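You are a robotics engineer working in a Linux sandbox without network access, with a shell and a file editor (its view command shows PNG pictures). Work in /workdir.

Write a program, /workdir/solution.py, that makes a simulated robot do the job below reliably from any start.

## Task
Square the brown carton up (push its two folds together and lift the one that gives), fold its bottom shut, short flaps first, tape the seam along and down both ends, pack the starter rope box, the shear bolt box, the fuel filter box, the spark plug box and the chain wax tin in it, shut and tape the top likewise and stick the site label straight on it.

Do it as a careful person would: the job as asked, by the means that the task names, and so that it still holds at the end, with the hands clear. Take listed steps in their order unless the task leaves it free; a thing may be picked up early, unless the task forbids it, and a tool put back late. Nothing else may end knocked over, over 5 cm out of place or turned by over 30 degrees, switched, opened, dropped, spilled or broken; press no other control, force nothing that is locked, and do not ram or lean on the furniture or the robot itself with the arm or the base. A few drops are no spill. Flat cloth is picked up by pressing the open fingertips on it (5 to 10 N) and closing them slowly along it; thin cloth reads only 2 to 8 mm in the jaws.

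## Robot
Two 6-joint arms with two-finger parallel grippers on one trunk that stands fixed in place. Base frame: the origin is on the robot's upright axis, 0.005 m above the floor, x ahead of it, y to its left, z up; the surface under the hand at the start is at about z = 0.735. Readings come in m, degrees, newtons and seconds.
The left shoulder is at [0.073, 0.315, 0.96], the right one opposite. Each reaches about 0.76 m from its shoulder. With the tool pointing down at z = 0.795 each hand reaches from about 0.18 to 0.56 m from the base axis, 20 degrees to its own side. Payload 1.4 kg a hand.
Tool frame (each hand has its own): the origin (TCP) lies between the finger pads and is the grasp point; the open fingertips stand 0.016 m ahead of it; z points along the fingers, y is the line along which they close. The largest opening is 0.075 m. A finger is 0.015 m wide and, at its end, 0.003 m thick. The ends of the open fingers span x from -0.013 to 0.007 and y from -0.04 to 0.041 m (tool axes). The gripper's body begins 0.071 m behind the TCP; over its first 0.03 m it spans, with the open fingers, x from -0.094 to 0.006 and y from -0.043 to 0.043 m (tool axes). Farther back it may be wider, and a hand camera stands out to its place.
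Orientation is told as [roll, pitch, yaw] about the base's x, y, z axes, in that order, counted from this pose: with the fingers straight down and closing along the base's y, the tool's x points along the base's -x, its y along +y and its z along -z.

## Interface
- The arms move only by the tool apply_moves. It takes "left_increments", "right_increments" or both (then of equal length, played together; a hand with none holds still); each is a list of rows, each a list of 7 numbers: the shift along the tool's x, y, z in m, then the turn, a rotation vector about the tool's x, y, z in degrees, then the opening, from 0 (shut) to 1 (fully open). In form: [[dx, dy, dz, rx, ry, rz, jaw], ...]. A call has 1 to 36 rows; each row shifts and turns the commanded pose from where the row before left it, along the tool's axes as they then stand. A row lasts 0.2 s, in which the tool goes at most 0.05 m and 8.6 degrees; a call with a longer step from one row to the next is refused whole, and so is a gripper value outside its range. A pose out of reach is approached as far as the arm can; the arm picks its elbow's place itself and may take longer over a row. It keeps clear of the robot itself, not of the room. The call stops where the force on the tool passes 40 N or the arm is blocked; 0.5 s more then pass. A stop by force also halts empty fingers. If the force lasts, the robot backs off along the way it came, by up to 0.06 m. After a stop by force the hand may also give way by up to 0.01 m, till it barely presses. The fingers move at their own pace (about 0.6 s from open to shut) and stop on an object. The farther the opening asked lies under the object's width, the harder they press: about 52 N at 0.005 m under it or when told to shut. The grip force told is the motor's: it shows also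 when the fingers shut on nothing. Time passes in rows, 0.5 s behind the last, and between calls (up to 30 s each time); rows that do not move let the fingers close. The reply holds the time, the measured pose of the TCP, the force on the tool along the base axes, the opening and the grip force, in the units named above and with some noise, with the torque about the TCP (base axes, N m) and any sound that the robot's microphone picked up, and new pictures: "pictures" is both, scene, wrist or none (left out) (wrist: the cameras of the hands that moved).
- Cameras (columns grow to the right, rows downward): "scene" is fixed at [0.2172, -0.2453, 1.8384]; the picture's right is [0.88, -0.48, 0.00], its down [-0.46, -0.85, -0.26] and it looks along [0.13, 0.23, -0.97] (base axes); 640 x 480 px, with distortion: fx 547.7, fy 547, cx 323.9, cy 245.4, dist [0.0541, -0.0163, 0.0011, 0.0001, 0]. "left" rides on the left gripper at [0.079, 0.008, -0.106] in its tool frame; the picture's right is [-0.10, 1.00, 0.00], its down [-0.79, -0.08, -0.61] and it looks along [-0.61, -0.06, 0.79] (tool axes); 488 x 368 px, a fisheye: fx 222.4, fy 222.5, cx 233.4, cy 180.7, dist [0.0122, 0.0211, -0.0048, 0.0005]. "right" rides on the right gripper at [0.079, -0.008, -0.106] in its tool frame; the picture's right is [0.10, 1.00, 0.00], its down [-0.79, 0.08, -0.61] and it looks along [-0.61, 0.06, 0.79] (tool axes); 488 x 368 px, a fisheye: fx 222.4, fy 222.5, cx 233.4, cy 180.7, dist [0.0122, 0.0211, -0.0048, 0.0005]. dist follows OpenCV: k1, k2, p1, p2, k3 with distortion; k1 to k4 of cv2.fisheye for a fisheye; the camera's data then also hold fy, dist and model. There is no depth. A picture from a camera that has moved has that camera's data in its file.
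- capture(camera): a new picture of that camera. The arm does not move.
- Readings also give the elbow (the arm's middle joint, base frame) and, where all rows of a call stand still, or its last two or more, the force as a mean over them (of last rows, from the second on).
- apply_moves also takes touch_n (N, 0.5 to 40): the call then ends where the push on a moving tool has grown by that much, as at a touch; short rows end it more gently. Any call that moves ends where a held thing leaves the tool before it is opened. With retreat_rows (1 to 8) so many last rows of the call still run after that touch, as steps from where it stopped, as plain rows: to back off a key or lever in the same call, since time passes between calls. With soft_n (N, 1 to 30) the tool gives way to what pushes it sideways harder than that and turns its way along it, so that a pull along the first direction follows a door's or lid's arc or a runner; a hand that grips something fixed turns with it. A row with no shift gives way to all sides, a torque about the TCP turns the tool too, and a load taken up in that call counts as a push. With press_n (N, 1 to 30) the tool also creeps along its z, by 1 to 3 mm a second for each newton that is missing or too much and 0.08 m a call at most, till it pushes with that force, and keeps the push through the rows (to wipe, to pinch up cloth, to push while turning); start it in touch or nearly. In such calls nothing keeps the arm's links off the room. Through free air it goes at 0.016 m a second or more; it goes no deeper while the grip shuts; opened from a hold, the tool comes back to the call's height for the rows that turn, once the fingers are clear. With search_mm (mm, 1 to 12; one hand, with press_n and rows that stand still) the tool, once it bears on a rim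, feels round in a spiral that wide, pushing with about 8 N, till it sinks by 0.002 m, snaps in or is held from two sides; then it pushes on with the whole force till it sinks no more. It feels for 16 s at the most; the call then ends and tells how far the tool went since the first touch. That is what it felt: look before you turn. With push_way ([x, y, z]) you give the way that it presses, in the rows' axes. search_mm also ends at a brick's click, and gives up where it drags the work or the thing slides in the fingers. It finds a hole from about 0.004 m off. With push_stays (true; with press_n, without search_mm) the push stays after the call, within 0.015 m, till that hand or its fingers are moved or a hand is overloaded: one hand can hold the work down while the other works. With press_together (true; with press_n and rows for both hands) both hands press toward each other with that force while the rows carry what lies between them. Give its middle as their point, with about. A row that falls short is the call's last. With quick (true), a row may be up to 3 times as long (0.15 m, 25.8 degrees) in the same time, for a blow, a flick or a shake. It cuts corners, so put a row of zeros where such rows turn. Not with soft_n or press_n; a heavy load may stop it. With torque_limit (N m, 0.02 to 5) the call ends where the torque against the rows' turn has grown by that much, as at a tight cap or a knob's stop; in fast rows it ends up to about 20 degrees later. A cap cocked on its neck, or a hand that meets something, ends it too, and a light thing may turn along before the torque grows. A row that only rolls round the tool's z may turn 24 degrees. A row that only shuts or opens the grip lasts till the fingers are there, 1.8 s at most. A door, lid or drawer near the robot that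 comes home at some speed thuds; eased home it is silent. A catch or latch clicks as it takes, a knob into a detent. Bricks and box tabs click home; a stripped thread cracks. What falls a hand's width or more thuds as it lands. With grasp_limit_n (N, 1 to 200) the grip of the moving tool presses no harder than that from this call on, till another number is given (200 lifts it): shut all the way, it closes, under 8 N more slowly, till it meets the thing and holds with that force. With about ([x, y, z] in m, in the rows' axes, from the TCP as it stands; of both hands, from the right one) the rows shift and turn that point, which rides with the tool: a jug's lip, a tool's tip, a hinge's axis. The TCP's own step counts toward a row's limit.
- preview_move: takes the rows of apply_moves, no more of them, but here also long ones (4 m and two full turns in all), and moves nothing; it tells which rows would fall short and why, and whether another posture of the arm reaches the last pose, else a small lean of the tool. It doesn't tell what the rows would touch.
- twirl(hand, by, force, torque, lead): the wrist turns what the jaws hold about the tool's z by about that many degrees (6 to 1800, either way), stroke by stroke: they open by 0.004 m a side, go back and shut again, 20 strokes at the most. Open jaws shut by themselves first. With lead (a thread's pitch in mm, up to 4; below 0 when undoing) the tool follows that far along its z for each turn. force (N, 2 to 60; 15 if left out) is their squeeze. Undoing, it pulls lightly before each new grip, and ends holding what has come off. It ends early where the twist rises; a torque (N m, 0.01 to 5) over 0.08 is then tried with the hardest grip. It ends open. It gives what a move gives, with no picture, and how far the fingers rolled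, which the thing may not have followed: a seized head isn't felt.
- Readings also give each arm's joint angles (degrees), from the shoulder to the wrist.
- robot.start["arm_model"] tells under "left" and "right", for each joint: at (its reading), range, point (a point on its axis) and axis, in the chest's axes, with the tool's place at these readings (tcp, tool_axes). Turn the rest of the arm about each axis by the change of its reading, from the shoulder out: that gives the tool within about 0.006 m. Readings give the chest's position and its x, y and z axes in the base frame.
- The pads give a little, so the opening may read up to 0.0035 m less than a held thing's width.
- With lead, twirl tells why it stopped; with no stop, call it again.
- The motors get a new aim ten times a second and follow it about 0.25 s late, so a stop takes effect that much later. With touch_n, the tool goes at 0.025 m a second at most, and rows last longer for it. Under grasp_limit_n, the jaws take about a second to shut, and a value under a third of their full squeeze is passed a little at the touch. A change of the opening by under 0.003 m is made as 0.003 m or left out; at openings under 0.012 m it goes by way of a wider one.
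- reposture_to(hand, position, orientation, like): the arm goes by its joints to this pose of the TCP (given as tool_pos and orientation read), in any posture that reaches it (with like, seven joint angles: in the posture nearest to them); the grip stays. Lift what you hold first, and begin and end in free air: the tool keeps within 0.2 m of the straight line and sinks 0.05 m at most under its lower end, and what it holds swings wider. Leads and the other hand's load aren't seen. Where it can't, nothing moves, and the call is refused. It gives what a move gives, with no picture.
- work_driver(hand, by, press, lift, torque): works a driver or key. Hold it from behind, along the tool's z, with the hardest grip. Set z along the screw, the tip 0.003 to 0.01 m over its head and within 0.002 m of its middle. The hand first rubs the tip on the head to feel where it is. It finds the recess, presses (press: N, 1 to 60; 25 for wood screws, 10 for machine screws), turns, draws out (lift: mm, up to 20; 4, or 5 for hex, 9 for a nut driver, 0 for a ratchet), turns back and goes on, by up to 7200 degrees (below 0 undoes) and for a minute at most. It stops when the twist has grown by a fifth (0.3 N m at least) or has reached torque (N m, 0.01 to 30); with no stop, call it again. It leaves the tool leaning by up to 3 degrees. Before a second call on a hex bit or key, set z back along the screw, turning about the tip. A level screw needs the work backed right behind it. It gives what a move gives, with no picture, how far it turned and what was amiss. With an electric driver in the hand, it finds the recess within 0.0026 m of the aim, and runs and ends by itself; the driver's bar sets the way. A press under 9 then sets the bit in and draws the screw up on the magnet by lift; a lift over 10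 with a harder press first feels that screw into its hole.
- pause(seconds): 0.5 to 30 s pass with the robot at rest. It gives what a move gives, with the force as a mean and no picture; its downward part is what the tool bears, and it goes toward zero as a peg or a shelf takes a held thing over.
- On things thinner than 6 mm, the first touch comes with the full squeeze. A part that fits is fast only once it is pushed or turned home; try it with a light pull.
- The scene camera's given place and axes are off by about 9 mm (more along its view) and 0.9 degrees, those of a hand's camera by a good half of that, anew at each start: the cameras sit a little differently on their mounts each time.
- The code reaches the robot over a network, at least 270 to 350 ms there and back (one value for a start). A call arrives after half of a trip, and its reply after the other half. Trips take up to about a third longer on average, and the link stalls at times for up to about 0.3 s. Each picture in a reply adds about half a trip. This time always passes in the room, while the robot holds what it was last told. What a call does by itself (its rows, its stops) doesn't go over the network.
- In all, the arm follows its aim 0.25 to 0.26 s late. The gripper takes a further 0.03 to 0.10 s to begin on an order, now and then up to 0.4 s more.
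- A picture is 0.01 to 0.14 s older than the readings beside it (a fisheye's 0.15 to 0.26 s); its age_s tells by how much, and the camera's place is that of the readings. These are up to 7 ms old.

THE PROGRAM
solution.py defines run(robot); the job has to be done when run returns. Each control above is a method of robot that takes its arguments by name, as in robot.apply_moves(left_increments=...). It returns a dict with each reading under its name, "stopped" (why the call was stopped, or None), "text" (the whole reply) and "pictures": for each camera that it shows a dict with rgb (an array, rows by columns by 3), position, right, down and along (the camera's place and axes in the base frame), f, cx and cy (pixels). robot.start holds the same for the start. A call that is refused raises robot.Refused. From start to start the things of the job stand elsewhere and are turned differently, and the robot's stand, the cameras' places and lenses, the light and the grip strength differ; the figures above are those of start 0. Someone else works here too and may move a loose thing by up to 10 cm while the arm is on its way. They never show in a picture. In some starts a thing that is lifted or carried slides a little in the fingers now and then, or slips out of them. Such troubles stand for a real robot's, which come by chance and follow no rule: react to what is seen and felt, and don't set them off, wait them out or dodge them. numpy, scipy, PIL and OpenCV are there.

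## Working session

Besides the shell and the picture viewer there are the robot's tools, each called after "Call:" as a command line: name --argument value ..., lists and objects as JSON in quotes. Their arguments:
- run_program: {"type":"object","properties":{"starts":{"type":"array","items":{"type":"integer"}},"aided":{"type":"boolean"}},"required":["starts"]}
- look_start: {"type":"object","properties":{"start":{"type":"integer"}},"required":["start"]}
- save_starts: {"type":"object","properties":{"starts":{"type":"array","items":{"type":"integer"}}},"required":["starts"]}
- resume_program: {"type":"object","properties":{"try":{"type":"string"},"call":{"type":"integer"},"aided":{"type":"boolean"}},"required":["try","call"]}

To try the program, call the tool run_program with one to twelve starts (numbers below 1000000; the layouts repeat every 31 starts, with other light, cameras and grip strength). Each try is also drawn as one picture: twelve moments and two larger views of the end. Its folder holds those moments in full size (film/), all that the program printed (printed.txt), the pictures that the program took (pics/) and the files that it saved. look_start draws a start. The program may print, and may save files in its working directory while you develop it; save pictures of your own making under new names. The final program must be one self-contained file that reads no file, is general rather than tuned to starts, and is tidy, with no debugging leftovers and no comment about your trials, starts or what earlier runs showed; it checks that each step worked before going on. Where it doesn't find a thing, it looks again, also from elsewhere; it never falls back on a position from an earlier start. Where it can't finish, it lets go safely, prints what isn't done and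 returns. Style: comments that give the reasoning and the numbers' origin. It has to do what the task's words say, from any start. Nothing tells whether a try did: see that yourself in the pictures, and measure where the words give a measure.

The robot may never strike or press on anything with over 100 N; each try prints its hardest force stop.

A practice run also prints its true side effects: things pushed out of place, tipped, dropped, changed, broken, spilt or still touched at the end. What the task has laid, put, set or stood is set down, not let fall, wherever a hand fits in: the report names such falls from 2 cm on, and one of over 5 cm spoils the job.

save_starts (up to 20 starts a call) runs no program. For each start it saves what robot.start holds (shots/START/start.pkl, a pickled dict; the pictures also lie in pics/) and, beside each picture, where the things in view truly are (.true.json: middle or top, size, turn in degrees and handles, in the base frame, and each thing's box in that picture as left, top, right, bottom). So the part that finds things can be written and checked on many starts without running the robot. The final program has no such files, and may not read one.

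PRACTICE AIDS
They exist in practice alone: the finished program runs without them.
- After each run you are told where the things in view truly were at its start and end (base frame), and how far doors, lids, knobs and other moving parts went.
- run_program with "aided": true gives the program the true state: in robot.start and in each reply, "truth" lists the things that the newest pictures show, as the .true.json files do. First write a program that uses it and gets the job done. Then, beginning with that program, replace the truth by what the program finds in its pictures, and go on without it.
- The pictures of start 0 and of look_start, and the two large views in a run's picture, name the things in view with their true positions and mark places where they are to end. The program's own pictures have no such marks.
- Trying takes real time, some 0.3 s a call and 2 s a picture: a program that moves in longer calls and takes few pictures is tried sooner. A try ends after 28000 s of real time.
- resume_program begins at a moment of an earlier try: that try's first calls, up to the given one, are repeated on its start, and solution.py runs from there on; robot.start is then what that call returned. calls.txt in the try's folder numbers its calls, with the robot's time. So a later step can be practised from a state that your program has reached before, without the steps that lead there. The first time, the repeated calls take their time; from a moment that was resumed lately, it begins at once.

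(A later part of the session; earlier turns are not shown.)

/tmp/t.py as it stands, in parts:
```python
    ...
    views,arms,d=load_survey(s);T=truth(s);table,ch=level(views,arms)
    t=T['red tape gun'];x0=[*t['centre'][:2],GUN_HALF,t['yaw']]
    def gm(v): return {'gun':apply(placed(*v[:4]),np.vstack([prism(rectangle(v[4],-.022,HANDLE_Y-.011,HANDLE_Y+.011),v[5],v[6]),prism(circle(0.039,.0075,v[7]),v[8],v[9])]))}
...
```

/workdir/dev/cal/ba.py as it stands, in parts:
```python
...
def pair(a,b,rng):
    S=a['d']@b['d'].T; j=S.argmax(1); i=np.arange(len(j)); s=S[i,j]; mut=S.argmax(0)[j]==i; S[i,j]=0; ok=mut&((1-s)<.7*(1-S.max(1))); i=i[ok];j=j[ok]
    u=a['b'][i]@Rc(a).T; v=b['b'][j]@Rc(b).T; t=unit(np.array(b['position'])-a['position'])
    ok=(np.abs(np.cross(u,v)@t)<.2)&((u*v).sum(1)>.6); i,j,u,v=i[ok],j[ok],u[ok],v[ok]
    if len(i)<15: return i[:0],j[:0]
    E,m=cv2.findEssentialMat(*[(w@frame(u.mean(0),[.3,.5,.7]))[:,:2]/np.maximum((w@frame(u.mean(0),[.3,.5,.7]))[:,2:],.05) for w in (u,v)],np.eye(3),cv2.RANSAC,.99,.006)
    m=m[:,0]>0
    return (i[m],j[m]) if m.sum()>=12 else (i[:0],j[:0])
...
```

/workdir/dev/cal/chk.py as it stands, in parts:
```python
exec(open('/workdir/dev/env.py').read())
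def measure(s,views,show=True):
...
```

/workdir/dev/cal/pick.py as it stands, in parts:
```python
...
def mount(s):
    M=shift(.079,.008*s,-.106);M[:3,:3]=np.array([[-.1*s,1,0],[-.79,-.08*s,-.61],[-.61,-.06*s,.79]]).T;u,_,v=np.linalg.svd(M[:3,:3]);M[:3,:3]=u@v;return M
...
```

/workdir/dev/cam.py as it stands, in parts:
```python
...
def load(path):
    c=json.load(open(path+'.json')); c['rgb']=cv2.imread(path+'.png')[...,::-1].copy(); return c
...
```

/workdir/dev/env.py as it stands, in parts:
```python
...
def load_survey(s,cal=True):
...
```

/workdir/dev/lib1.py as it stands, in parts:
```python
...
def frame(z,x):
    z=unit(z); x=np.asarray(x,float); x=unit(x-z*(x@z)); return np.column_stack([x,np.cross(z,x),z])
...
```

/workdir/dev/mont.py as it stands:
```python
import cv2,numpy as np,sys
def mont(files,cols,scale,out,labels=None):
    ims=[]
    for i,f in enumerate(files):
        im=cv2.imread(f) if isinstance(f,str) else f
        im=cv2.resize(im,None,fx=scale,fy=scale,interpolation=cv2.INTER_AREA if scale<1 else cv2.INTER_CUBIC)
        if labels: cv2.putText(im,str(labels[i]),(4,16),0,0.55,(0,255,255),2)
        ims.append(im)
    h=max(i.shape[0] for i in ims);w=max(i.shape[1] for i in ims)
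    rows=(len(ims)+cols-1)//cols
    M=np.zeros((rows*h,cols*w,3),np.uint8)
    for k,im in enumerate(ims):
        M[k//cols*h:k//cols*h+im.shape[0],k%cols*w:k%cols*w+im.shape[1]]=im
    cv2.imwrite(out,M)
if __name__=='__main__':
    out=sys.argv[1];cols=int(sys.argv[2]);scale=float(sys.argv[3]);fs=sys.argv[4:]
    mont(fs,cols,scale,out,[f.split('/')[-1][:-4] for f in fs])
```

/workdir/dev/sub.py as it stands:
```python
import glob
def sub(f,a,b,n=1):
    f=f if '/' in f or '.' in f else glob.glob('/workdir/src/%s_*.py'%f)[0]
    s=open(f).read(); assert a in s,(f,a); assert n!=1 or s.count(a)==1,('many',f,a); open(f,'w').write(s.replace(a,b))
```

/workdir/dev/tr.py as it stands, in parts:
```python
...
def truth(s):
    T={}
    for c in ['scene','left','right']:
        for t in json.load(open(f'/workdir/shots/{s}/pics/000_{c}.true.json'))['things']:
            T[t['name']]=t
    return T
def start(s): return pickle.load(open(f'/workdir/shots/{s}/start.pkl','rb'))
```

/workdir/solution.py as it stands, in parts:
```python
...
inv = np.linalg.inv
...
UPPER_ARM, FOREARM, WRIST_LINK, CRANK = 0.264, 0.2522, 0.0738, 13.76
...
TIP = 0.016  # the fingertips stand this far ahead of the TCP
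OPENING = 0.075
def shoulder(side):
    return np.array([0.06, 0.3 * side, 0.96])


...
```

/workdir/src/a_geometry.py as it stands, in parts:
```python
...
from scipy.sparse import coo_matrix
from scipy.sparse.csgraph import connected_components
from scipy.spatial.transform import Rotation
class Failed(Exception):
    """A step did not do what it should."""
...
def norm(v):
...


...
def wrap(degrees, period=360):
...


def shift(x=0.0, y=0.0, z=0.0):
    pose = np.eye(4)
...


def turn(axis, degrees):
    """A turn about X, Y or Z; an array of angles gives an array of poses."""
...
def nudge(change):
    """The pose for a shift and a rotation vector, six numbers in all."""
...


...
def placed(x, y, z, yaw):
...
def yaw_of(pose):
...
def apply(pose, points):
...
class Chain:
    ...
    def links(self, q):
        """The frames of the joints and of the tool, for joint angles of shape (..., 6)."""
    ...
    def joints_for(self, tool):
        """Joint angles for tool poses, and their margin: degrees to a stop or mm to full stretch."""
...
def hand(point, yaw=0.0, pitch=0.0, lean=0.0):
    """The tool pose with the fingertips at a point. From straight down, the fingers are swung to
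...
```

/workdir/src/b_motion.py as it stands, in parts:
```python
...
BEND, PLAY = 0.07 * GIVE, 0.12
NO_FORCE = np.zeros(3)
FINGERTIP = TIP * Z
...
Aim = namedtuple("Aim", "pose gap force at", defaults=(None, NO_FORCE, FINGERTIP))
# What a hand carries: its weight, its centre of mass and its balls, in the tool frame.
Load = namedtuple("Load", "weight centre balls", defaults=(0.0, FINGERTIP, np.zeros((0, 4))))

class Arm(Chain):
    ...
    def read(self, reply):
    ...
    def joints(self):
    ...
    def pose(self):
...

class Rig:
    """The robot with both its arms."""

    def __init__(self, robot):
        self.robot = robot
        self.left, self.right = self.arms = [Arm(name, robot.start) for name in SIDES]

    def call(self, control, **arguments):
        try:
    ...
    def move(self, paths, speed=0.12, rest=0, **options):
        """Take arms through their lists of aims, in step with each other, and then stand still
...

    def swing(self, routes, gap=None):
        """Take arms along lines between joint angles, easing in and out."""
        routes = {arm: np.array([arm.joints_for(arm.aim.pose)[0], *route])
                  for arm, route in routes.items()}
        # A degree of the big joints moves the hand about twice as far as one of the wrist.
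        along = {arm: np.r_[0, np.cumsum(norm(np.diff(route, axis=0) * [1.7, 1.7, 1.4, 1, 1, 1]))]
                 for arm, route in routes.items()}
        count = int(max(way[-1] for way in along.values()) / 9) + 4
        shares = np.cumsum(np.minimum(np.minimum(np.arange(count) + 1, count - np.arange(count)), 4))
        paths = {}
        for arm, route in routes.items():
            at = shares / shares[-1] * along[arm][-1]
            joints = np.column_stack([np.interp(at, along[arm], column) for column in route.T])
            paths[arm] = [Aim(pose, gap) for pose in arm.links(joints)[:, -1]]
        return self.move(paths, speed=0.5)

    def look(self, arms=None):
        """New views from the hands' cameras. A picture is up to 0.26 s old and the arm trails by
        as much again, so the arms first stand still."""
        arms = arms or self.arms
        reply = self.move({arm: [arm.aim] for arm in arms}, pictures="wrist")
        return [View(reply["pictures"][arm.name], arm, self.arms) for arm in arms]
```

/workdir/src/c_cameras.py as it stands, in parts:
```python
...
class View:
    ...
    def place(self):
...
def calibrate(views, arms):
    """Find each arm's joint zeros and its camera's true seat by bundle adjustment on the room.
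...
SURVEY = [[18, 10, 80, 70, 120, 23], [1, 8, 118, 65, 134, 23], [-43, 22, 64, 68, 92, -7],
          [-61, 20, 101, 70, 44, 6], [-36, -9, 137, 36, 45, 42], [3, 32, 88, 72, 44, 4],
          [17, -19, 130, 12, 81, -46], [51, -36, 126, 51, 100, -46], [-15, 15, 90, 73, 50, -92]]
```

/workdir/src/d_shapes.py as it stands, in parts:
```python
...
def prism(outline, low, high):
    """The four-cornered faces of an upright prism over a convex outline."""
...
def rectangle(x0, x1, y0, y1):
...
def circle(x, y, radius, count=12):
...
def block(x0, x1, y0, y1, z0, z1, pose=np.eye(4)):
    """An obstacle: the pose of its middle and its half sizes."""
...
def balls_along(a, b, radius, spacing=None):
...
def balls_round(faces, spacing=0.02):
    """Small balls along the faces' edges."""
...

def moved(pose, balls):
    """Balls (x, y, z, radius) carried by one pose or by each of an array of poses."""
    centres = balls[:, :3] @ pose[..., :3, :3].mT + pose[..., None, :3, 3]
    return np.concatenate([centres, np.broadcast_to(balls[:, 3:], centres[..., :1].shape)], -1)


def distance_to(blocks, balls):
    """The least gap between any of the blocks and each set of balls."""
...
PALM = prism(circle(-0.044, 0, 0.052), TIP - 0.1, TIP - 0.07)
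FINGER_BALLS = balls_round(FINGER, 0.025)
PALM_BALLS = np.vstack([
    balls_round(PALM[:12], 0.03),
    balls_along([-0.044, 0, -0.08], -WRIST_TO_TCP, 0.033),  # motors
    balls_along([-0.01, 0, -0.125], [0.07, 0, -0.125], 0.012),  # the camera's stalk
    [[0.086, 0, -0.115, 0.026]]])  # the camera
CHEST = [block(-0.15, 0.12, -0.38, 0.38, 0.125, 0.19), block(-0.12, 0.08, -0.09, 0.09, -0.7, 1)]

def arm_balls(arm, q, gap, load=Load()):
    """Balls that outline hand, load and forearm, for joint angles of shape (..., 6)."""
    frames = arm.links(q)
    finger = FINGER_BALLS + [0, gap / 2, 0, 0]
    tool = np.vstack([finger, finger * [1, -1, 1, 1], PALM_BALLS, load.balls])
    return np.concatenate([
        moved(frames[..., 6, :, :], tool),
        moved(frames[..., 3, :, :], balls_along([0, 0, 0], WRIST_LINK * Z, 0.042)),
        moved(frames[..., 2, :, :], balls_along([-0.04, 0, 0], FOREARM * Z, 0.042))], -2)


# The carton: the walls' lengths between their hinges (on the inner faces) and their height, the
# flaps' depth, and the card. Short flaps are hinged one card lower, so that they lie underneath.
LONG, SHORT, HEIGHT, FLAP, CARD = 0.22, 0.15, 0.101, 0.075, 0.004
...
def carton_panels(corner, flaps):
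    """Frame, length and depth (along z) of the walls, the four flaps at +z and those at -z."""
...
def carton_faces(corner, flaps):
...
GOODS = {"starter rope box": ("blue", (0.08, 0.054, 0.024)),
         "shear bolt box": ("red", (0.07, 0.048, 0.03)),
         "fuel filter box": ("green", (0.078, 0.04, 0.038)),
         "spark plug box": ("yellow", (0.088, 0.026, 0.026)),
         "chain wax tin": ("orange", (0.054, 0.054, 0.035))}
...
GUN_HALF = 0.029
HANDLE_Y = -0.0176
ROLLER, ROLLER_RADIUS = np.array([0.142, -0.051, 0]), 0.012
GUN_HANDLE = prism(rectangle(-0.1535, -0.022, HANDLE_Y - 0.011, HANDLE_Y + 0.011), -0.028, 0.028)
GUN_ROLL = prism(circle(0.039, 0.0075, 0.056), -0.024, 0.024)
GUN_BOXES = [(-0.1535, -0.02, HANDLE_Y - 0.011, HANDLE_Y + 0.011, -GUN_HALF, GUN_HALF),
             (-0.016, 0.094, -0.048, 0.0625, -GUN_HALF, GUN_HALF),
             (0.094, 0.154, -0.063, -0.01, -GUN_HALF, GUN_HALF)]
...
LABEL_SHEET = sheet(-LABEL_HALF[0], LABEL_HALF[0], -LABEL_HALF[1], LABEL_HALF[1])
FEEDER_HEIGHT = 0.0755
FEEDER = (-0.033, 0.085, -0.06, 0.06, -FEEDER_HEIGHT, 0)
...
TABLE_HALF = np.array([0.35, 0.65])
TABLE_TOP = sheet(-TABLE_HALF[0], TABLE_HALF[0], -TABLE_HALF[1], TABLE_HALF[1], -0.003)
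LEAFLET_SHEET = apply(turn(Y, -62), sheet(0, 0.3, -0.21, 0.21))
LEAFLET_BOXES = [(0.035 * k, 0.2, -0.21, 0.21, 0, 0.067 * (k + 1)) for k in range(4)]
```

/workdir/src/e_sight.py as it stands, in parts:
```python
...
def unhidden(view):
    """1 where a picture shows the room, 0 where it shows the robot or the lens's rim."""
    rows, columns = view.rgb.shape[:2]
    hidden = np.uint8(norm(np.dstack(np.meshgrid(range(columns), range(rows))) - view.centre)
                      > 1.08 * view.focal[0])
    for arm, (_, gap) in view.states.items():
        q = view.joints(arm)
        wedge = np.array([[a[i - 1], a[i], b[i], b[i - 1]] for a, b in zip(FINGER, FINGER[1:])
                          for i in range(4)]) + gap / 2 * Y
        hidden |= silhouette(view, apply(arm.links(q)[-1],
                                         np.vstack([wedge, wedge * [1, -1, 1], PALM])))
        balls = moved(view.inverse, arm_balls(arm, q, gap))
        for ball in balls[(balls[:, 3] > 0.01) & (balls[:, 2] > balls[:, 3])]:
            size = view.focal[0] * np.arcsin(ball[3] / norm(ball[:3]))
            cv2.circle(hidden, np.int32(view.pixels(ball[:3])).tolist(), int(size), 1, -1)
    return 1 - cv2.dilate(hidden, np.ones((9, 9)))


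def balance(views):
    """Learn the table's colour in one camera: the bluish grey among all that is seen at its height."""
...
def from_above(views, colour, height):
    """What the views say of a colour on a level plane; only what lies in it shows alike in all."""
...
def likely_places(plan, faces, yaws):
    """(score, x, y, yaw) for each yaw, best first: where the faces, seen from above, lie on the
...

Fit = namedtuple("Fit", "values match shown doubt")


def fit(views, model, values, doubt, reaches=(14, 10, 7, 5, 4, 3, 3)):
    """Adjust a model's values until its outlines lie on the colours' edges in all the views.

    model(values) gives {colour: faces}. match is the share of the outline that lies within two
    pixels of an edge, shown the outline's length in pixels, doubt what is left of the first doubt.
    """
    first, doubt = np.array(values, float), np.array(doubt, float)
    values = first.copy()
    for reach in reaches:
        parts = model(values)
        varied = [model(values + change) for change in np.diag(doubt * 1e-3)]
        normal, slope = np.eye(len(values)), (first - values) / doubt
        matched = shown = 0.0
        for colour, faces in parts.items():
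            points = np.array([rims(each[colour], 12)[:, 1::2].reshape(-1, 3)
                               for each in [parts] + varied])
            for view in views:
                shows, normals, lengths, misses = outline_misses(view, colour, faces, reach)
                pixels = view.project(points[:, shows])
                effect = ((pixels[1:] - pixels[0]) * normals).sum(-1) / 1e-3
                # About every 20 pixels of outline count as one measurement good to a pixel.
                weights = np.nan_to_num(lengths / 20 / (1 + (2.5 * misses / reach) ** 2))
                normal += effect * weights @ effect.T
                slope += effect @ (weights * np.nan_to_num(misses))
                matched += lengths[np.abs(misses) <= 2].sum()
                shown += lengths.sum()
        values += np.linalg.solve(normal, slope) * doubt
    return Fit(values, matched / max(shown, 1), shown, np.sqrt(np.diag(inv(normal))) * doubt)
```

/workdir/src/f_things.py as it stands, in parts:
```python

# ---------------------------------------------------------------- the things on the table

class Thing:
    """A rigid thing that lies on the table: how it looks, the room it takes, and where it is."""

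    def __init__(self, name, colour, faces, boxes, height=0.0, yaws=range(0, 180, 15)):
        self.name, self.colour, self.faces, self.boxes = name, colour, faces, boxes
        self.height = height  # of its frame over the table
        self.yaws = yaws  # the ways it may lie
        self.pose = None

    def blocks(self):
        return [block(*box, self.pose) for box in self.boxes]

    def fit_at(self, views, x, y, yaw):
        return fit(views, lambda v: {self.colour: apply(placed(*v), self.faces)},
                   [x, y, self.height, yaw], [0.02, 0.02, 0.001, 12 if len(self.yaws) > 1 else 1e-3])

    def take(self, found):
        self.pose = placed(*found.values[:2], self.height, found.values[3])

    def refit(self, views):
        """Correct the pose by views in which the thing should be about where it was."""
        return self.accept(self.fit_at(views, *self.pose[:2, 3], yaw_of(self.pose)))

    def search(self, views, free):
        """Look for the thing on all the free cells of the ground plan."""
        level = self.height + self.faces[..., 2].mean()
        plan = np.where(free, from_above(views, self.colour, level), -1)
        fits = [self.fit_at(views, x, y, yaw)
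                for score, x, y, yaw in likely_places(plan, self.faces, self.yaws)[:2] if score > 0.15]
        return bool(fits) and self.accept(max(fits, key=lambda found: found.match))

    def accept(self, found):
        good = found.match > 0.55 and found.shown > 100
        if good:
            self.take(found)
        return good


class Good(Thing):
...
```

View /workdir/v/a.png

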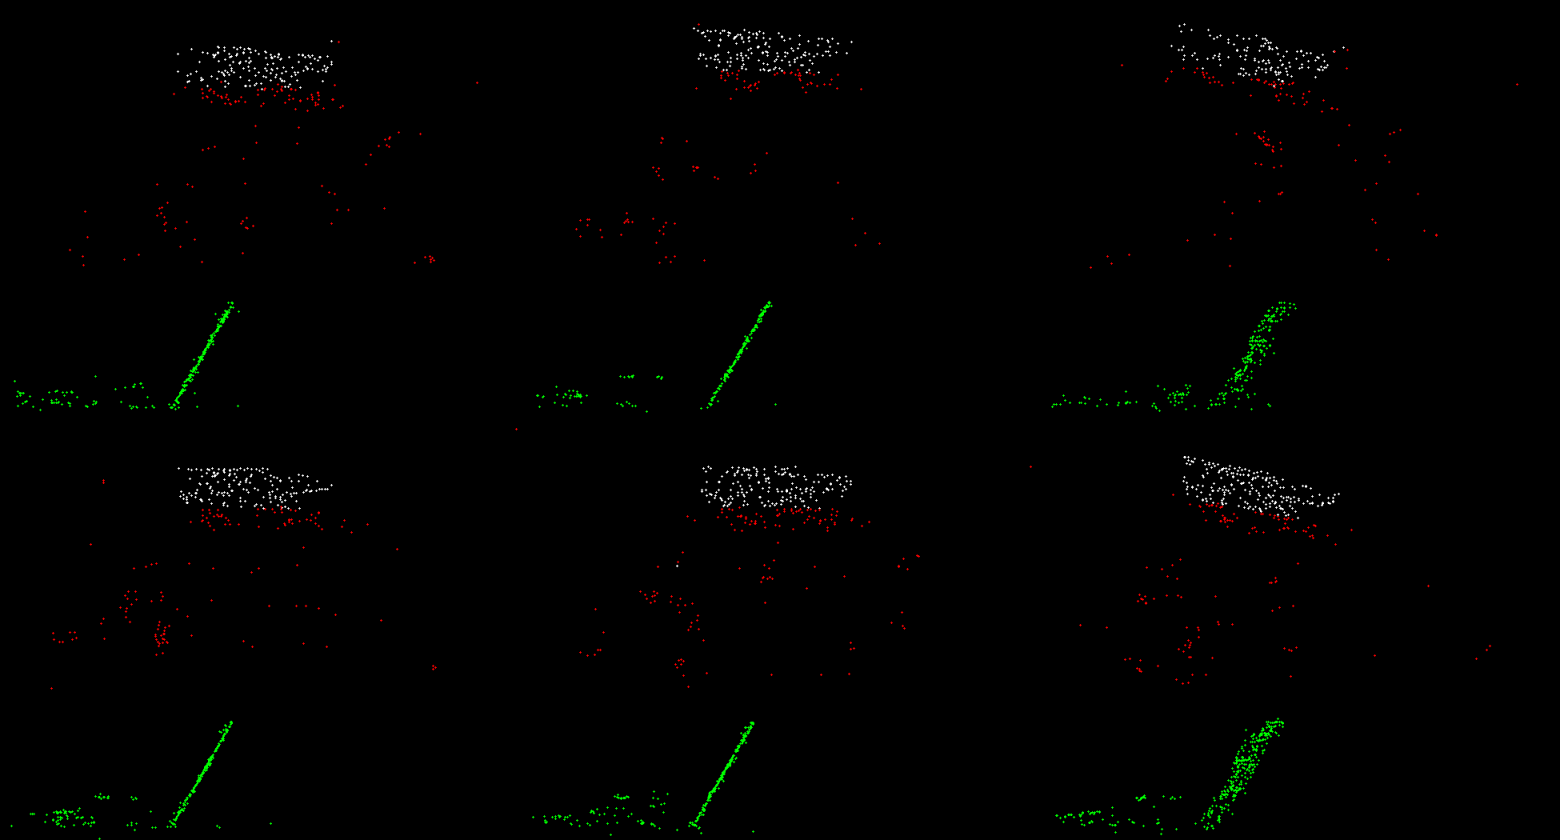

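```bash
cd /workdir; sed -i 's/HANDLE_Y + 0.011), -0.028, 0.028)/HANDLE_Y + 0.011), -0.015, 0.015)/' src/d_shapes.py
python3 - <<'E'
s=open('/tmp/t.py').read()
s=s.replace("t=T['red tape gun'];x0=[*t['centre'][:2],GUN_HALF,t['yaw']]","G=Thing('g','gun',np.vstack([GUN_HANDLE,GUN_ROLL]),GUN_BOXES,GUN_HALF,range(-60,61,10));print(G.search(views,True));x0=[*G.pose[:3,3],yaw_of(G.pose)]")
open('/tmp/t.py','w').write(s)
E
python3 /tmp/t.py
```

```text
True
2 gun [-0.003 -0.    -0.     0.123] [-148.061  -14.987   12.011   53.125  -26.728   22.477] 0.79 6773
   carton 0.90 [  0.485   0.213 -80.001   1.24 ] 0.95 8134 0.1s []
True
6 gun [-0.002  0.001 -0.     0.322] [-149.307  -13.852   12.452   53.73   -25.828   23.898] 0.82 3994
   carton 0.87 [  0.332  -0.128 -89.271   2.322] 0.92 6329 0.1s []
True
14 gun [-0.001 -0.001 -0.    -0.068] [-148.148  -15.807   12.127   53.883  -26.993   21.893] 0.84 5689
   carton 0.87 [  0.446   0.228 -67.319   1.109] 0.95 7850 0.1s []
True
20 gun [-0.001  0.001 -0.     0.573] [-148.752  -14.798   11.505   53.891  -26.628   24.645] 0.80 4703
   carton 0.91 [  0.402  -0.016 -91.085   1.996] 0.97 8178 0.1s []
True
24 gun [-0.004 -0.001 -0.     0.104] [-146.909  -13.135   12.905   52.802  -24.871   24.468] 0.75 5508
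   carton 0.89 [  0.529   0.08  -79.955   1.874] 0.94 7495 0.1s []
True
29 gun [-0.003  0.001 -0.     0.481] [-148.759  -15.148   12.693   53.284  -25.293   26.011] 0.79 3694
   carton 0.85 [  0.366  -0.089 -88.37    2.485] 0.96 7417 0.1s []
```

View /workdir/v/a.png

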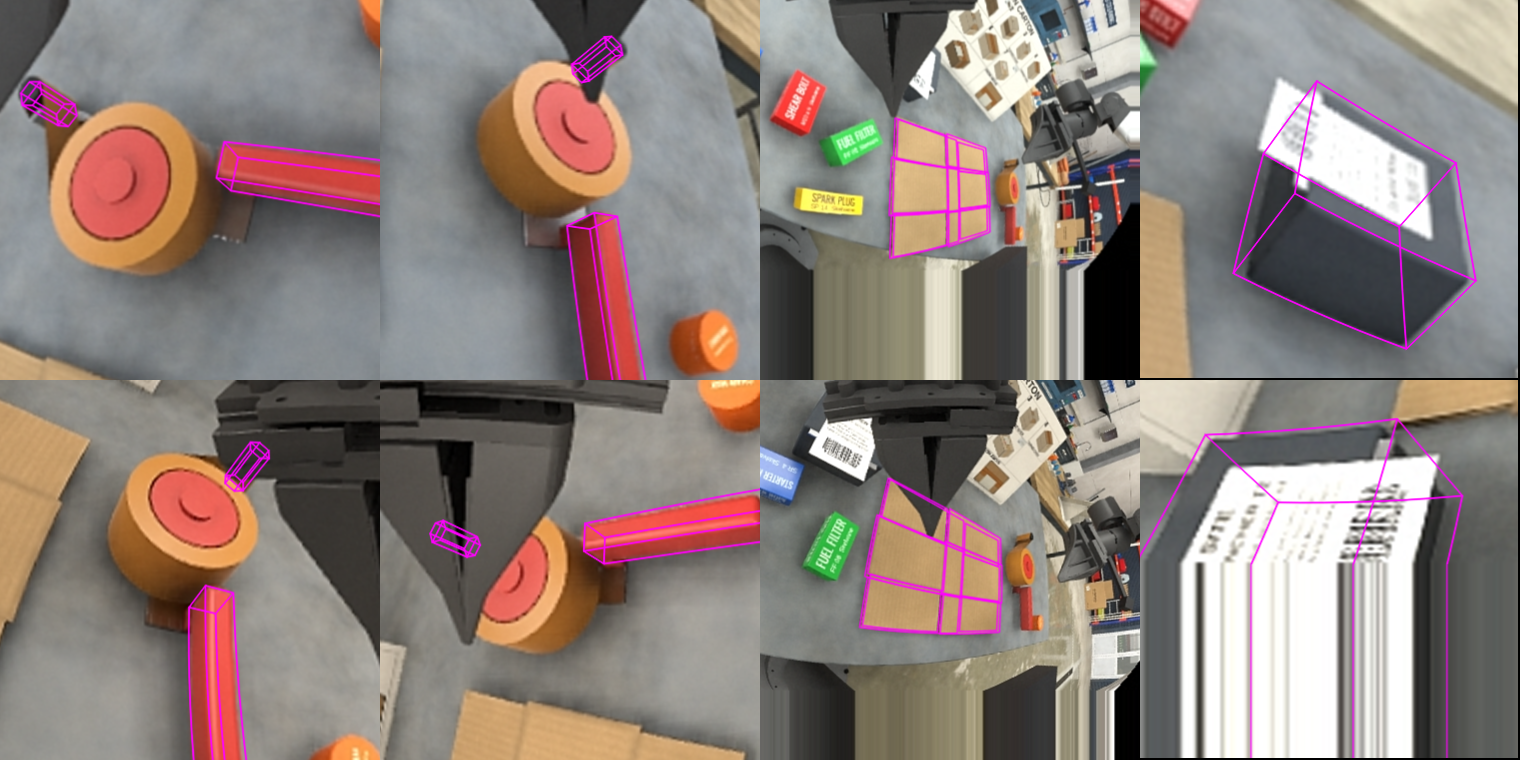

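```bash
cd /workdir; python3 - <<'E'
import sys;sys.path.insert(0,'dev')
from sub import sub
sub('d','rectangle(-0.1535, -0.022, HANDLE_Y - 0.011, HANDLE_Y + 0.011), -0.015, 0.015)','rectangle(-0.15, -0.022, HANDLE_Y - 0.011, HANDLE_Y + 0.011), -0.014, 0.013)')
sub('d','circle(0.039, 0.0075, 0.056), -0.024, 0.024','circle(0.039, 0.0075, 0.054), -0.025, 0.024')
s=open('src/d_shapes.py').read()
a=s.index('def arm_balls');b=s.index("# The carton: the walls'")
s=s[:a]+'''def body_balls(frames):
    """Balls that outline palm, wrist and forearm."""
    return np.concatenate([
        moved(frames[..., 6, :, :], PALM_BALLS),
        moved(frames[..., 3, :, :], balls_along([0, 0, 0], WRIST_LINK * Z, 0.042)),
        moved(frames[..., 2, :, :], balls_along([-0.04, 0, 0], FOREARM * Z, 0.042))], -2)


def arm_balls(frames, gap, load=Load()):
    """The same with the fingers and what they hold."""
    finger = FINGER_BALLS + [0, gap / 2, 0, 0]
    front = np.vstack([finger, finger * [1, -1, 1, 1], load.balls])
    return np.concatenate([moved(frames[..., 6, :, :], front), body_balls(frames)], -2)


def arm_blocks(frames, gap, load):
    """An arm as an obstacle for the other one."""
    half = gap / 2
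    in_tool = [block(-0.035, 0.006, -half - 0.009, half + 0.009, -0.014, TIP),
               block(-0.065, 0.006, -half - 0.025, half + 0.025, -0.054, -0.014),
               block(-0.096, 0.008, -0.052, 0.052, -0.084, -0.05),
               block(-0.077, -0.011, -0.033, 0.033, -0.2, -0.084),
               block(-0.01, 0.11, -0.025, 0.025, -0.14, -0.09), *load.blocks]
    return ([(frames[6] @ pose, size) for pose, size in in_tool]
            + [block(-0.04, 0.04, -0.04, 0.04, -0.03, length + 0.03, frames[k])
               for k, length in ((2, FOREARM), (3, WRIST_LINK))])


'''+s[b:]
s=s.replace('''def moved(pose, balls):''','''def balls_on(blocks):
    cube = prism(rectangle(-1, 1, -1, 1), -1, 1)[:4]
    return balls_round(np.vstack([apply(pose, cube * half) for pose, half in blocks]), 0.03)


def moved(pose, balls):''')
open('src/d_shapes.py','w').write(s)
sub('b','''its centre of mass and its balls, in the tool frame.
Load = namedtuple("Load", "weight centre balls", defaults=(0.0, FINGERTIP, np.zeros((0, 4))))''','''and its centre of mass and its shape in the tool frame.
Load = namedtuple("Load", "weight centre blocks balls",
                  defaults=(0.0, FINGERTIP, (), np.zeros((0, 4))))''')
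sub('e','''        q = view.joints(arm)
''','''        frames = arm.links(view.joints(arm))
''')
sub('e','''apply(arm.links(q)[-1],
                                         np.vstack([wedge, wedge * [1, -1, 1], PALM])))''','''apply(frames[-1], np.vstack([wedge, wedge * [1, -1, 1], PALM])))''')
sub('e','arm_balls(arm, q, gap)','body_balls(frames)')
sub('a','import connected_components','import connected_components, dijkstra')
open('src/f_things.py','w').write('''

# ---------------------------------------------------------------- the things on the table

class Thing:
    """A rigid thing that lies on the table: how it looks, the room it takes, and where it is."""

    def __init__(self, name, colour, faces, boxes, yaws, height=0.0):
        self.name, self.colour, self.faces, self.boxes = name, colour, faces, boxes
        self.yaws = yaws  # the ways it may lie
        self.height = height  # of its frame over the table
        self.pose = None  # while it is not found yet, or in a hand

    def blocks(self):
        return [] if self.pose is None else [block(*box, self.pose) for box in self.boxes]

    def as_load(self, tool, weight=0.0, centre=(0, 0, 0)):
        """What a tool that grasps the thing from this pose will carry."""
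        blocks = [block(*box, inv(tool) @ self.pose) for box in self.boxes]
        return Load(weight, apply(inv(tool) @ self.pose, centre), blocks, balls_on(blocks))

    def fit_at(self, views, x, y, yaw):
        def model(v):
            return {self.colour: apply(placed(v[0], v[1], self.height, v[2]), self.faces)}
        return fit(views, model, [x, y, yaw], [0.02, 0.02, 12 if len(self.yaws) > 1 else 1e-3])

    def take(self, values):
        self.pose = placed(*values[:2], self.height, values[2])

    def accept(self, found):
        good = found.match > 0.55 and found.shown > 100
        if good:
            self.take(found.values)
        return good

    def refit(self, views):
        """Correct the pose by views in which the thing should be about where it was."""
        return self.accept(self.fit_at(views, *self.pose[:2, 3], yaw_of(self.pose)))

    def search(self, views, free):
        """Look for the thing on all the free cells of the ground plan."""
        level = self.height + self.faces[..., 2].mean()
        plan = np.where(free, from_above(views, self.colour, level), -1)
        fits = [self.fit_at(views, x, y, yaw)
                for score, x, y, yaw in likely_places(plan, self.faces, self.yaws)[:3] if score > 0.15]
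        return bool(fits) and self.accept(max(fits, key=lambda found: found.match))


class Good(Thing):
    """One of the things to pack; its frame is in the middle of its foot."""

    def __init__(self, name, colour, size):
        self.size = length, width, height = size
        self.round = length == width
        box = (-length / 2, length / 2, -width / 2, width / 2, 0, height)
        outline = circle(0, 0, length / 2) if self.round else rectangle(*box[:4])
        super().__init__(name, colour, prism(outline, 0, height), [box],
                         [0] if self.round else range(0, 180, 15))


class Carton(Thing):
    """The carton, with its frame on the table under its middle. It changes shape: corner is the
    angle between its walls, flaps how far each is folded in, and tilt how it rests."""

    def __init__(self):
        super().__init__("carton", "card", None, None, range(-135, -40, 5))
        self.corner, self.flaps, self.tilt = 2.0, np.zeros(8), turn(X, 90)
        self.reshape()

    def shape(self, corner, flaps):
        faces = apply(self.tilt, carton_faces(corner, flaps))
        return faces - faces[..., 2].min() * Z

    def reshape(self):
        self.faces = self.shape(self.corner, self.flaps)
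        self.middle = -apply(self.tilt, carton_faces(self.corner, self.flaps))[..., 2].min()
        self.boxes = [np.c_[self.faces.min((0, 1)), self.faces.max((0, 1))].ravel()]

    @property
    def body(self):
        """The frame in its middle."""
        return self.pose @ shift(z=self.middle) @ self.tilt

    def blocks(self):
        if self.pose is None:
            return []
        return [block(-length / 2, length / 2, -CARD, 0, 0, depth, self.body @ pose)
                for pose, length, depth in carton_panels(self.corner, self.flaps)]

    def fit_at(self, views, x, y, yaw):
        def model(v):
            return {"card": apply(placed(v[0], v[1], 0, v[2]),
                                  self.shape(v[3], np.r_[v[4:], self.flaps[4:]]))}
        return fit(views, model, [x, y, yaw, self.corner, *self.flaps[:4]],
                   [0.03, 0.03, 10, 10, *(2 + self.flaps[:4] / 10)], (30, 25, 20, 14, 10, 7, 5, 4, 3))

    def take(self, values):
        super().take(values)
        self.corner, self.flaps[:4] = values[3], values[4:]
        self.reshape()
''')
open('src/g_bench.py','w').write('''

# ---------------------------------------------------------------- looking and finding ways

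AMPLE = 0.015  # more clearance than this is no better: a hand gets within about 5 mm of its aim


class Bench(Rig):
    """The robot at its table, with all that lies on it."""

    def __init__(self, robot):
        super().__init__(robot)
        self.table = None
        self.leaflet = Thing("leaflet", "white", LEAFLET_SHEET, LEAFLET_BOXES, range(-30, 31, 10))
        self.carton = Carton()
        self.gun = Thing("tape gun", "gun", np.vstack([GUN_HANDLE, GUN_ROLL]), GUN_BOXES,
                         range(-70, 71, 10), GUN_HALF)
        self.label = Thing("label", "white", LABEL_SHEET, [FEEDER], range(-60, 61, 10), FEEDER_HEIGHT)
        self.goods = [Good(name, *looks) for name, looks in GOODS.items()]
        self.things = [self.leaflet, self.carton, self.gun, self.label, *self.goods]
        self.dice = np.random.default_rng(0)

    def obstacles(self, *but):
        return CHEST + [each for thing in self.things if thing not in but for each in thing.blocks()]

    def other_arm(self, arm, aim=None):
        """The other arm as obstacles: where it is, or at an aim."""
        other = self.arms[arm is self.left]
        aim = aim or other.aim
        return arm_blocks(other.links(other.joints_for(aim.pose)[0]), aim.gap or 0, other.load)

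    def on_table(self, points):
        """How far points are inside the table's rim."""
        inside = np.asarray(points)[..., :2] - self.table[:2, 3]
        return (TABLE_HALF - np.abs(inside @ self.table[:2, :2])).min(-1)

    @staticmethod
    def room(arm, path, blocks, load=None):
        """The least clearance along a path; a degree from a joint's stop counts as 1.5 mm.
        Only the fingers and what they hold may touch the table."""
        q, margin = arm.joints_for(np.array([aim.pose for aim in path]))
        room = 0.0015 * margin.min()
        if room < 0:
            return room
        frames = arm.links(q)
        gap = max(arm.gap if aim.gap is None else aim.gap for aim in path)
        return min(room, (body_balls(frames) @ [0, 0, 1, -1]).min(),
                   distance_to(blocks, arm_balls(frames, gap, load or arm.load)).min())

    @staticmethod
    def best(options, room, what):
        """Of (cost, option) pairs, the option with the most room(option) beyond its cost."""
        chosen, score = None, -np.inf
        for cost, option in sorted(options, key=lambda pair: pair[0]):
            if AMPLE - cost <= score:
                break
            spare = min(room(option), AMPLE)
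            if spare > 0 and spare - cost > score:
                chosen, score = option, spare - cost
        if chosen is None:
            raise Failed(f"there is no room to {what}")
        return chosen

    def best_path(self, arm, options, blocks, what):
        return self.best(options, lambda path: self.room(arm, path, blocks), what)

    def route(self, arm, goal, blocks):
        """Joint angles that lead to an aim round the blocks: the shortest way through poses
        scattered above the straight one, of which only as many legs are checked as need be."""
        blocks = blocks + [block(-2, 2, -2, 2, -1, 0)]
        gap = max(arm.gap, goal.gap or 0)
        ends = np.array([arm.aim.pose, goal.pose])
        q = arm.joints_for(ends)[0]
        near = arm.links(q[0] + (q[1] - q[0]) * self.dice.random((150, 1))
                         + self.dice.normal(0, 15, (150, 6)))[:, -1]
        near[:, 2, 3] += self.dice.uniform(0, 0.3, 150)
        nodes, margin = arm.joints_for(np.vstack([*(shift(z=z) @ ends for z in (0.05, 0.12, 0.2)), near]))
        nodes = np.vstack([q, nodes[margin > 6]])

        def clearance(joints):
            return distance_to(blocks, arm_balls(arm.links(joints), gap, arm.load))

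        # A swing keeps 3 cm clear of things, except near its ends where they are closer.
        spare = clearance(q)

        def clear(joints):
            needed = np.minimum(spare - 0.003 + 0.0005 * norm(joints[:, None] - q), 0.03).min(1)
            return clearance(joints) >= needed

        nodes = nodes[clear(nodes)]
        cost, checked = norm((nodes[:, None] - nodes) * SWEEP) + 10, set()
        while len(checked) < 300:
            before, chain = dijkstra(cost, indices=0, return_predecessors=True)[1], [1]
            while chain[0] > 0:
                chain.insert(0, before[chain[0]])
            if chain[0] < 0:
                break
            legs = [leg for leg in zip(chain, chain[1:]) if leg not in checked]
            if not legs:
                return nodes[chain[1:]]
            a, b = legs[0]
            checked.add((a, b))
            if not clear(np.linspace(nodes[a], nodes[b], int(cost[a, b] / 4))).all():
                cost[a, b] = cost[b, a] = np.inf
        raise Failed(f"the {arm.name} arm finds no free way")

    def travel(self, goals):
        """Take arms through free air to their aims: together if they stay apart, else in turn."""
        for arm, goal in goals.items():
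            if goal.gap is not None:
                arm.aim = arm.aim._replace(gap=goal.gap)
        if len(goals) == 2:
            ways = eased({arm: self.route(arm, goals[arm], self.obstacles()) for arm in goals})
            left, right = (arm.links(ways[arm]) for arm in self.arms)
            if all(distance_to(arm_blocks(a, OPENING, self.left.load),
                               arm_balls(b, OPENING, self.right.load)) > 0.03
                   for a, b in zip(left, right)):
                self.swing(ways)
                return
        for arm in sorted(goals, key=lambda arm: -self.room(arm, [goals[arm]], self.other_arm(arm))):
            self.swing(eased({arm: self.route(arm, goals[arm], self.obstacles() + self.other_arm(arm))}))

    def viewpoint(self, arm, point, distance, blocks, aside=0.0):
        """A pose from which a hand's camera, on its own side of a point, looks down at it."""
        way = np.degrees(np.arctan2(*(point - arm.shoulder[:3, 3])[1::-1])) - arm.side * (15 + aside)
        options = []
        for yaw, pitch, further in itertools.product((-40, -20, 0, 20), (5, 20, 35, 50), (1, 1.2, 1.5)):
            # The middle of the picture beside the fingers is about 14 degrees off their line.
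            pose = (hand(point, way + yaw, pitch) @ turn(Y, -14) @ shift(z=-distance * further)
                    @ turn(Y, 14) @ shift(*FINGERTIP - arm.mount[:3, 3]))
            options.append(((abs(yaw) + abs(pitch - 25)) / 4000 + (further - 1) / 50, [Aim(pose)]))
        return self.best(options, lambda path: self.room(arm, path, blocks) - 0.015, "look")[0]

    def views_of(self, point, arms, distance=0.36, aside=0.0):
        goals = {}
        for arm in arms:
            # An arm that stays, or whose pose is chosen already, is in the way of this one.
            beside = self.other_arm(arm, *goals.values()) if goals or len(arms) == 1 else []
            goals[arm] = self.viewpoint(arm, point, distance, self.obstacles() + beside, aside)
        self.travel(goals)
        return self.look(arms)

    def seen_in(self, thing, views):
        """Whether the views show a thing, where it was or elsewhere; its pose is then set."""
        if thing.pose is not None and thing.refit(views):
            return True
        # The gun and the leaflet have the colours of several other things.
        cells = np.dstack([GROUND, np.zeros(GROUND.shape) + 0.01])[:, :, None]
        alike = [each for other in (self.gun, self.leaflet) if other is not thing
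                 for each in other.blocks()]
        return thing.search(views, (self.on_table(GROUND) > -0.03) & (distance_to(alike, cells) > 0))

    def find(self, thing, views=()):
        """Locate a thing in the views at hand; failing that, look at it, and then all round."""
        if views and self.seen_in(thing, views):
            return
        arms = [arm for arm in self.arms if not arm.load.blocks]
        if thing.pose is not None:
            for distance, aside in ((0.38, 0), (0.45, -25)):
                views = self.views_of(apply(thing.pose, thing.faces.mean((0, 1))), arms, distance, aside)
                if self.seen_in(thing, views):
                    return
        views = []
        for arm in arms:
            for x, y in ((0.45, 0.05), (0.6, 0.3), (0.55, 0.55), (0.35, 0.45)):
                views += self.views_of(np.array([x, y * arm.side, 0]), [arm], 0.4, -15)
        if not self.seen_in(thing, views):
            raise Failed(f"the {thing.name} is nowhere to be seen")

    def survey(self):
        """Look all round, calibrate arms and cameras, and find the table and all that is on it."""
        views = []
        for q in SURVEY:
            self.swing(eased({arm: [q] for arm in self.arms}), gap=0)
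            views += self.look()
        points = calibrate(views, self.arms)
        for arm in self.arms:
            arm.grey = balance([view for view in views if view.arm is arm])
        _, x, y, yaw = likely_places(from_above(views, "table", 0), TABLE_TOP, range(-24, 25, 3))[0]
        top = fit(views, lambda v: {"table": apply(nudge(v), TABLE_TOP)}, [x, y, 0, 0, 0, yaw],
                  [0.05, 0.05, 0.01, 1, 1, 3], FROM_AFAR)
        if top.match < 0.4:
            raise Failed("the table's rim is not to be seen")
        self.table = placed(*top.values[:2], 0, top.values[5])
        for arm in self.arms:
            arm.shoulder = self.table @ inv(nudge(top.values)) @ arm.shoulder
            arm.aim = arm.aim._replace(pose=arm.pose)
        for view in views:
            view.place()
        # Nothing on the table but the leaflet is higher than the feeder.
        high = points[(self.on_table(points) > 0) & (np.abs(points[:, 2] - 0.18) < 0.09)]
        self.leaflet.pose = placed(*np.median(high, axis=0)[:2], 0, yaw) @ shift(-0.09, -0.02)
        for _ in range(3):
            self.leaflet.take(self.leaflet.fit_at(views, *self.leaflet.pose[:2, 3],
                                                  yaw_of(self.leaflet.pose)).values)
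        for thing in [thing for thing in self.things[1:] if not self.seen_in(thing, views)]:
            self.find(thing)
''')
s=open('src/b_motion.py').read()
a=s.index('    def swing');b=s.index('    def look')
s=s[:a]+'''    def swing(self, ways, gap=None):
        """Take arms through joint angles, one set of them a row."""
        return self.move({arm: [Aim(pose, gap) for pose in arm.links(way)[:, -1]]
                          for arm, way in ways.items()}, speed=0.5)

'''+s[b:]
s=s.replace('''class Rig:''','''def eased(routes):
    """Joint angles, row by row, along lines from each arm's aim through its route."""
    routes = {arm: np.array([arm.joints_for(arm.aim.pose)[0], *route]) for arm, route in routes.items()}
    along = {arm: np.r_[0, np.cumsum(norm(np.diff(route, axis=0) * SWEEP))]
             for arm, route in routes.items()}
    count = int(max(way[-1] for way in along.values()) / 9) + 4
    shares = np.cumsum(np.minimum(np.minimum(np.arange(count) + 1, count - np.arange(count)), 4))
    return {arm: np.transpose([np.interp(shares / shares[-1] * along[arm][-1], along[arm], column)
                               for column in route.T]) for arm, route in routes.items()}


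class Rig:''').replace('NO_FORCE = np','SWEEP = np.array([1.7, 1.7, 1.4, 1, 1, 1])  # how far a degree of each joint moves the hand\nNO_FORCE = np')
open('src/b_motion.py','w').write(s)
sub('e','Fit = namedtuple("Fit", "values match shown doubt")','''Fit = namedtuple("Fit", "values match shown doubt")
# How far from the outline, in pixels, the edges are sought in each round of a fit.
FROM_AFAR = (30, 25, 20, 14, 10, 7, 5, 4, 3, 3)''')
sub('e','reaches=(14, 10, 7, 5, 4, 3, 3)','reaches=FROM_AFAR[3:]')
sub('f','(30, 25, 20, 14, 10, 7, 5, 4, 3))','FROM_AFAR)')
E
cat >> dev/env.py <<'E'
class FakeRobot:
    class Refused(Exception): pass
    def __init__(s,n): s.start=start(n)
def replay_survey(s):
    views,arms,d=load_survey(s,False);b=Bench(FakeRobot(s));b.left,b.right=b.arms=arms;it=iter(views)
    for v in views:v.maps={}
    b.swing=lambda *a,**k:None;b.look=lambda *a:[next(it),next(it)]
    b.survey();del b.swing,b.look;return b,views
E
python3 - <<'E'
exec(open('/workdir/dev/env.py').read())
for s in (2,6,14,20,24,29):
    t0=time.time();b,views=replay_survey(s);T=truth(s);print(s,'%.1fs'%(time.time()-t0),end=' ')
    for t in b.things:
        n=[k for k in T if k.endswith(t.name)]
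        print(t.name.split()[0],((t.pose[:2,3]-T[n[0]]['centre'][:2])*1e3).round() if n else t.pose[:2,3],'%.1f'%(wrap(yaw_of(t.pose)-(T[n[0]]['yaw'] if n else 0),90)),end=' ')
    print()
E
```

```text
2 6.3s leaflet [0.749 0.184] 10.7 carton [  6. -74.] 0.1 tape [-8.  1.] 1.1 label [-10.  -0.] 0.0 starter [-8. -1.] 0.5 shear [-7.  0.] -0.1 fuel [-7.  0.] 0.7 spark [-7. -1.] 0.6 chain [-3. -0.] 9.0 
6 6.2s leaflet [ 0.642 -0.296] -15.7 carton [ -6. -75.] -0.3 tape [ 0.297 -0.523] -5.8 label [-8.  1.] 0.1 starter [-5.  1.] -0.0 shear [-6.  1.] 0.1 fuel [-7.  0.] 0.3 spark [-6.  0.] -0.4 chain [-4. -0.] -16.0 
14 5.9s leaflet [0.738 0.344] 4.9 carton [ 24. -68.] -0.3 tape [ 0.609 -0.085] 37.3 label [-5. -0.] -0.6 starter [-2.  1.] 0.4 shear [-2.  1.] 0.4 fuel [-5.  1.] 1.3 spark [-3.  1.] -0.3 chain [-8.  1.] -37.0 
20 6.1s leaflet [ 0.654 -0.095] -1.1 carton [ -6. -75.] -0.1 tape [ 0.419 -0.383] 5.9 label [-6.  1.] -0.3 starter [-5.  1.] -0.0 shear [-5. -0.] 0.1 fuel [-5.  1.] 0.3 spark [-5.  0.] 0.7 chain [-0. -1.] 5.0 
24 6.3s leaflet [0.793 0.053] 10.3 carton [0.542 0.006] 10.2 tape [ 0.618 -0.276] 17.0 label [-8.  1.] 0.6 starter [-9. -1.] 1.1 shear [-8. -1.] 0.5 fuel [-6.  1.] 1.0 spark [-6. -1.] 1.2 chain [-2.  2.] 43.0 
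29 5.9s leaflet [ 0.629 -0.106] -21.5 carton [ -4. -77.] -0.4 tape [ 0.392 -0.498] -3.2 label [-8. -1.] -0.3 starter [-5. -1.] 0.7 shear [-6. -1.] -0.6 fuel [-6. -2.] 0.5 spark [-6. -1.] 0.4 chain [-3. -1.] -42.0 
```

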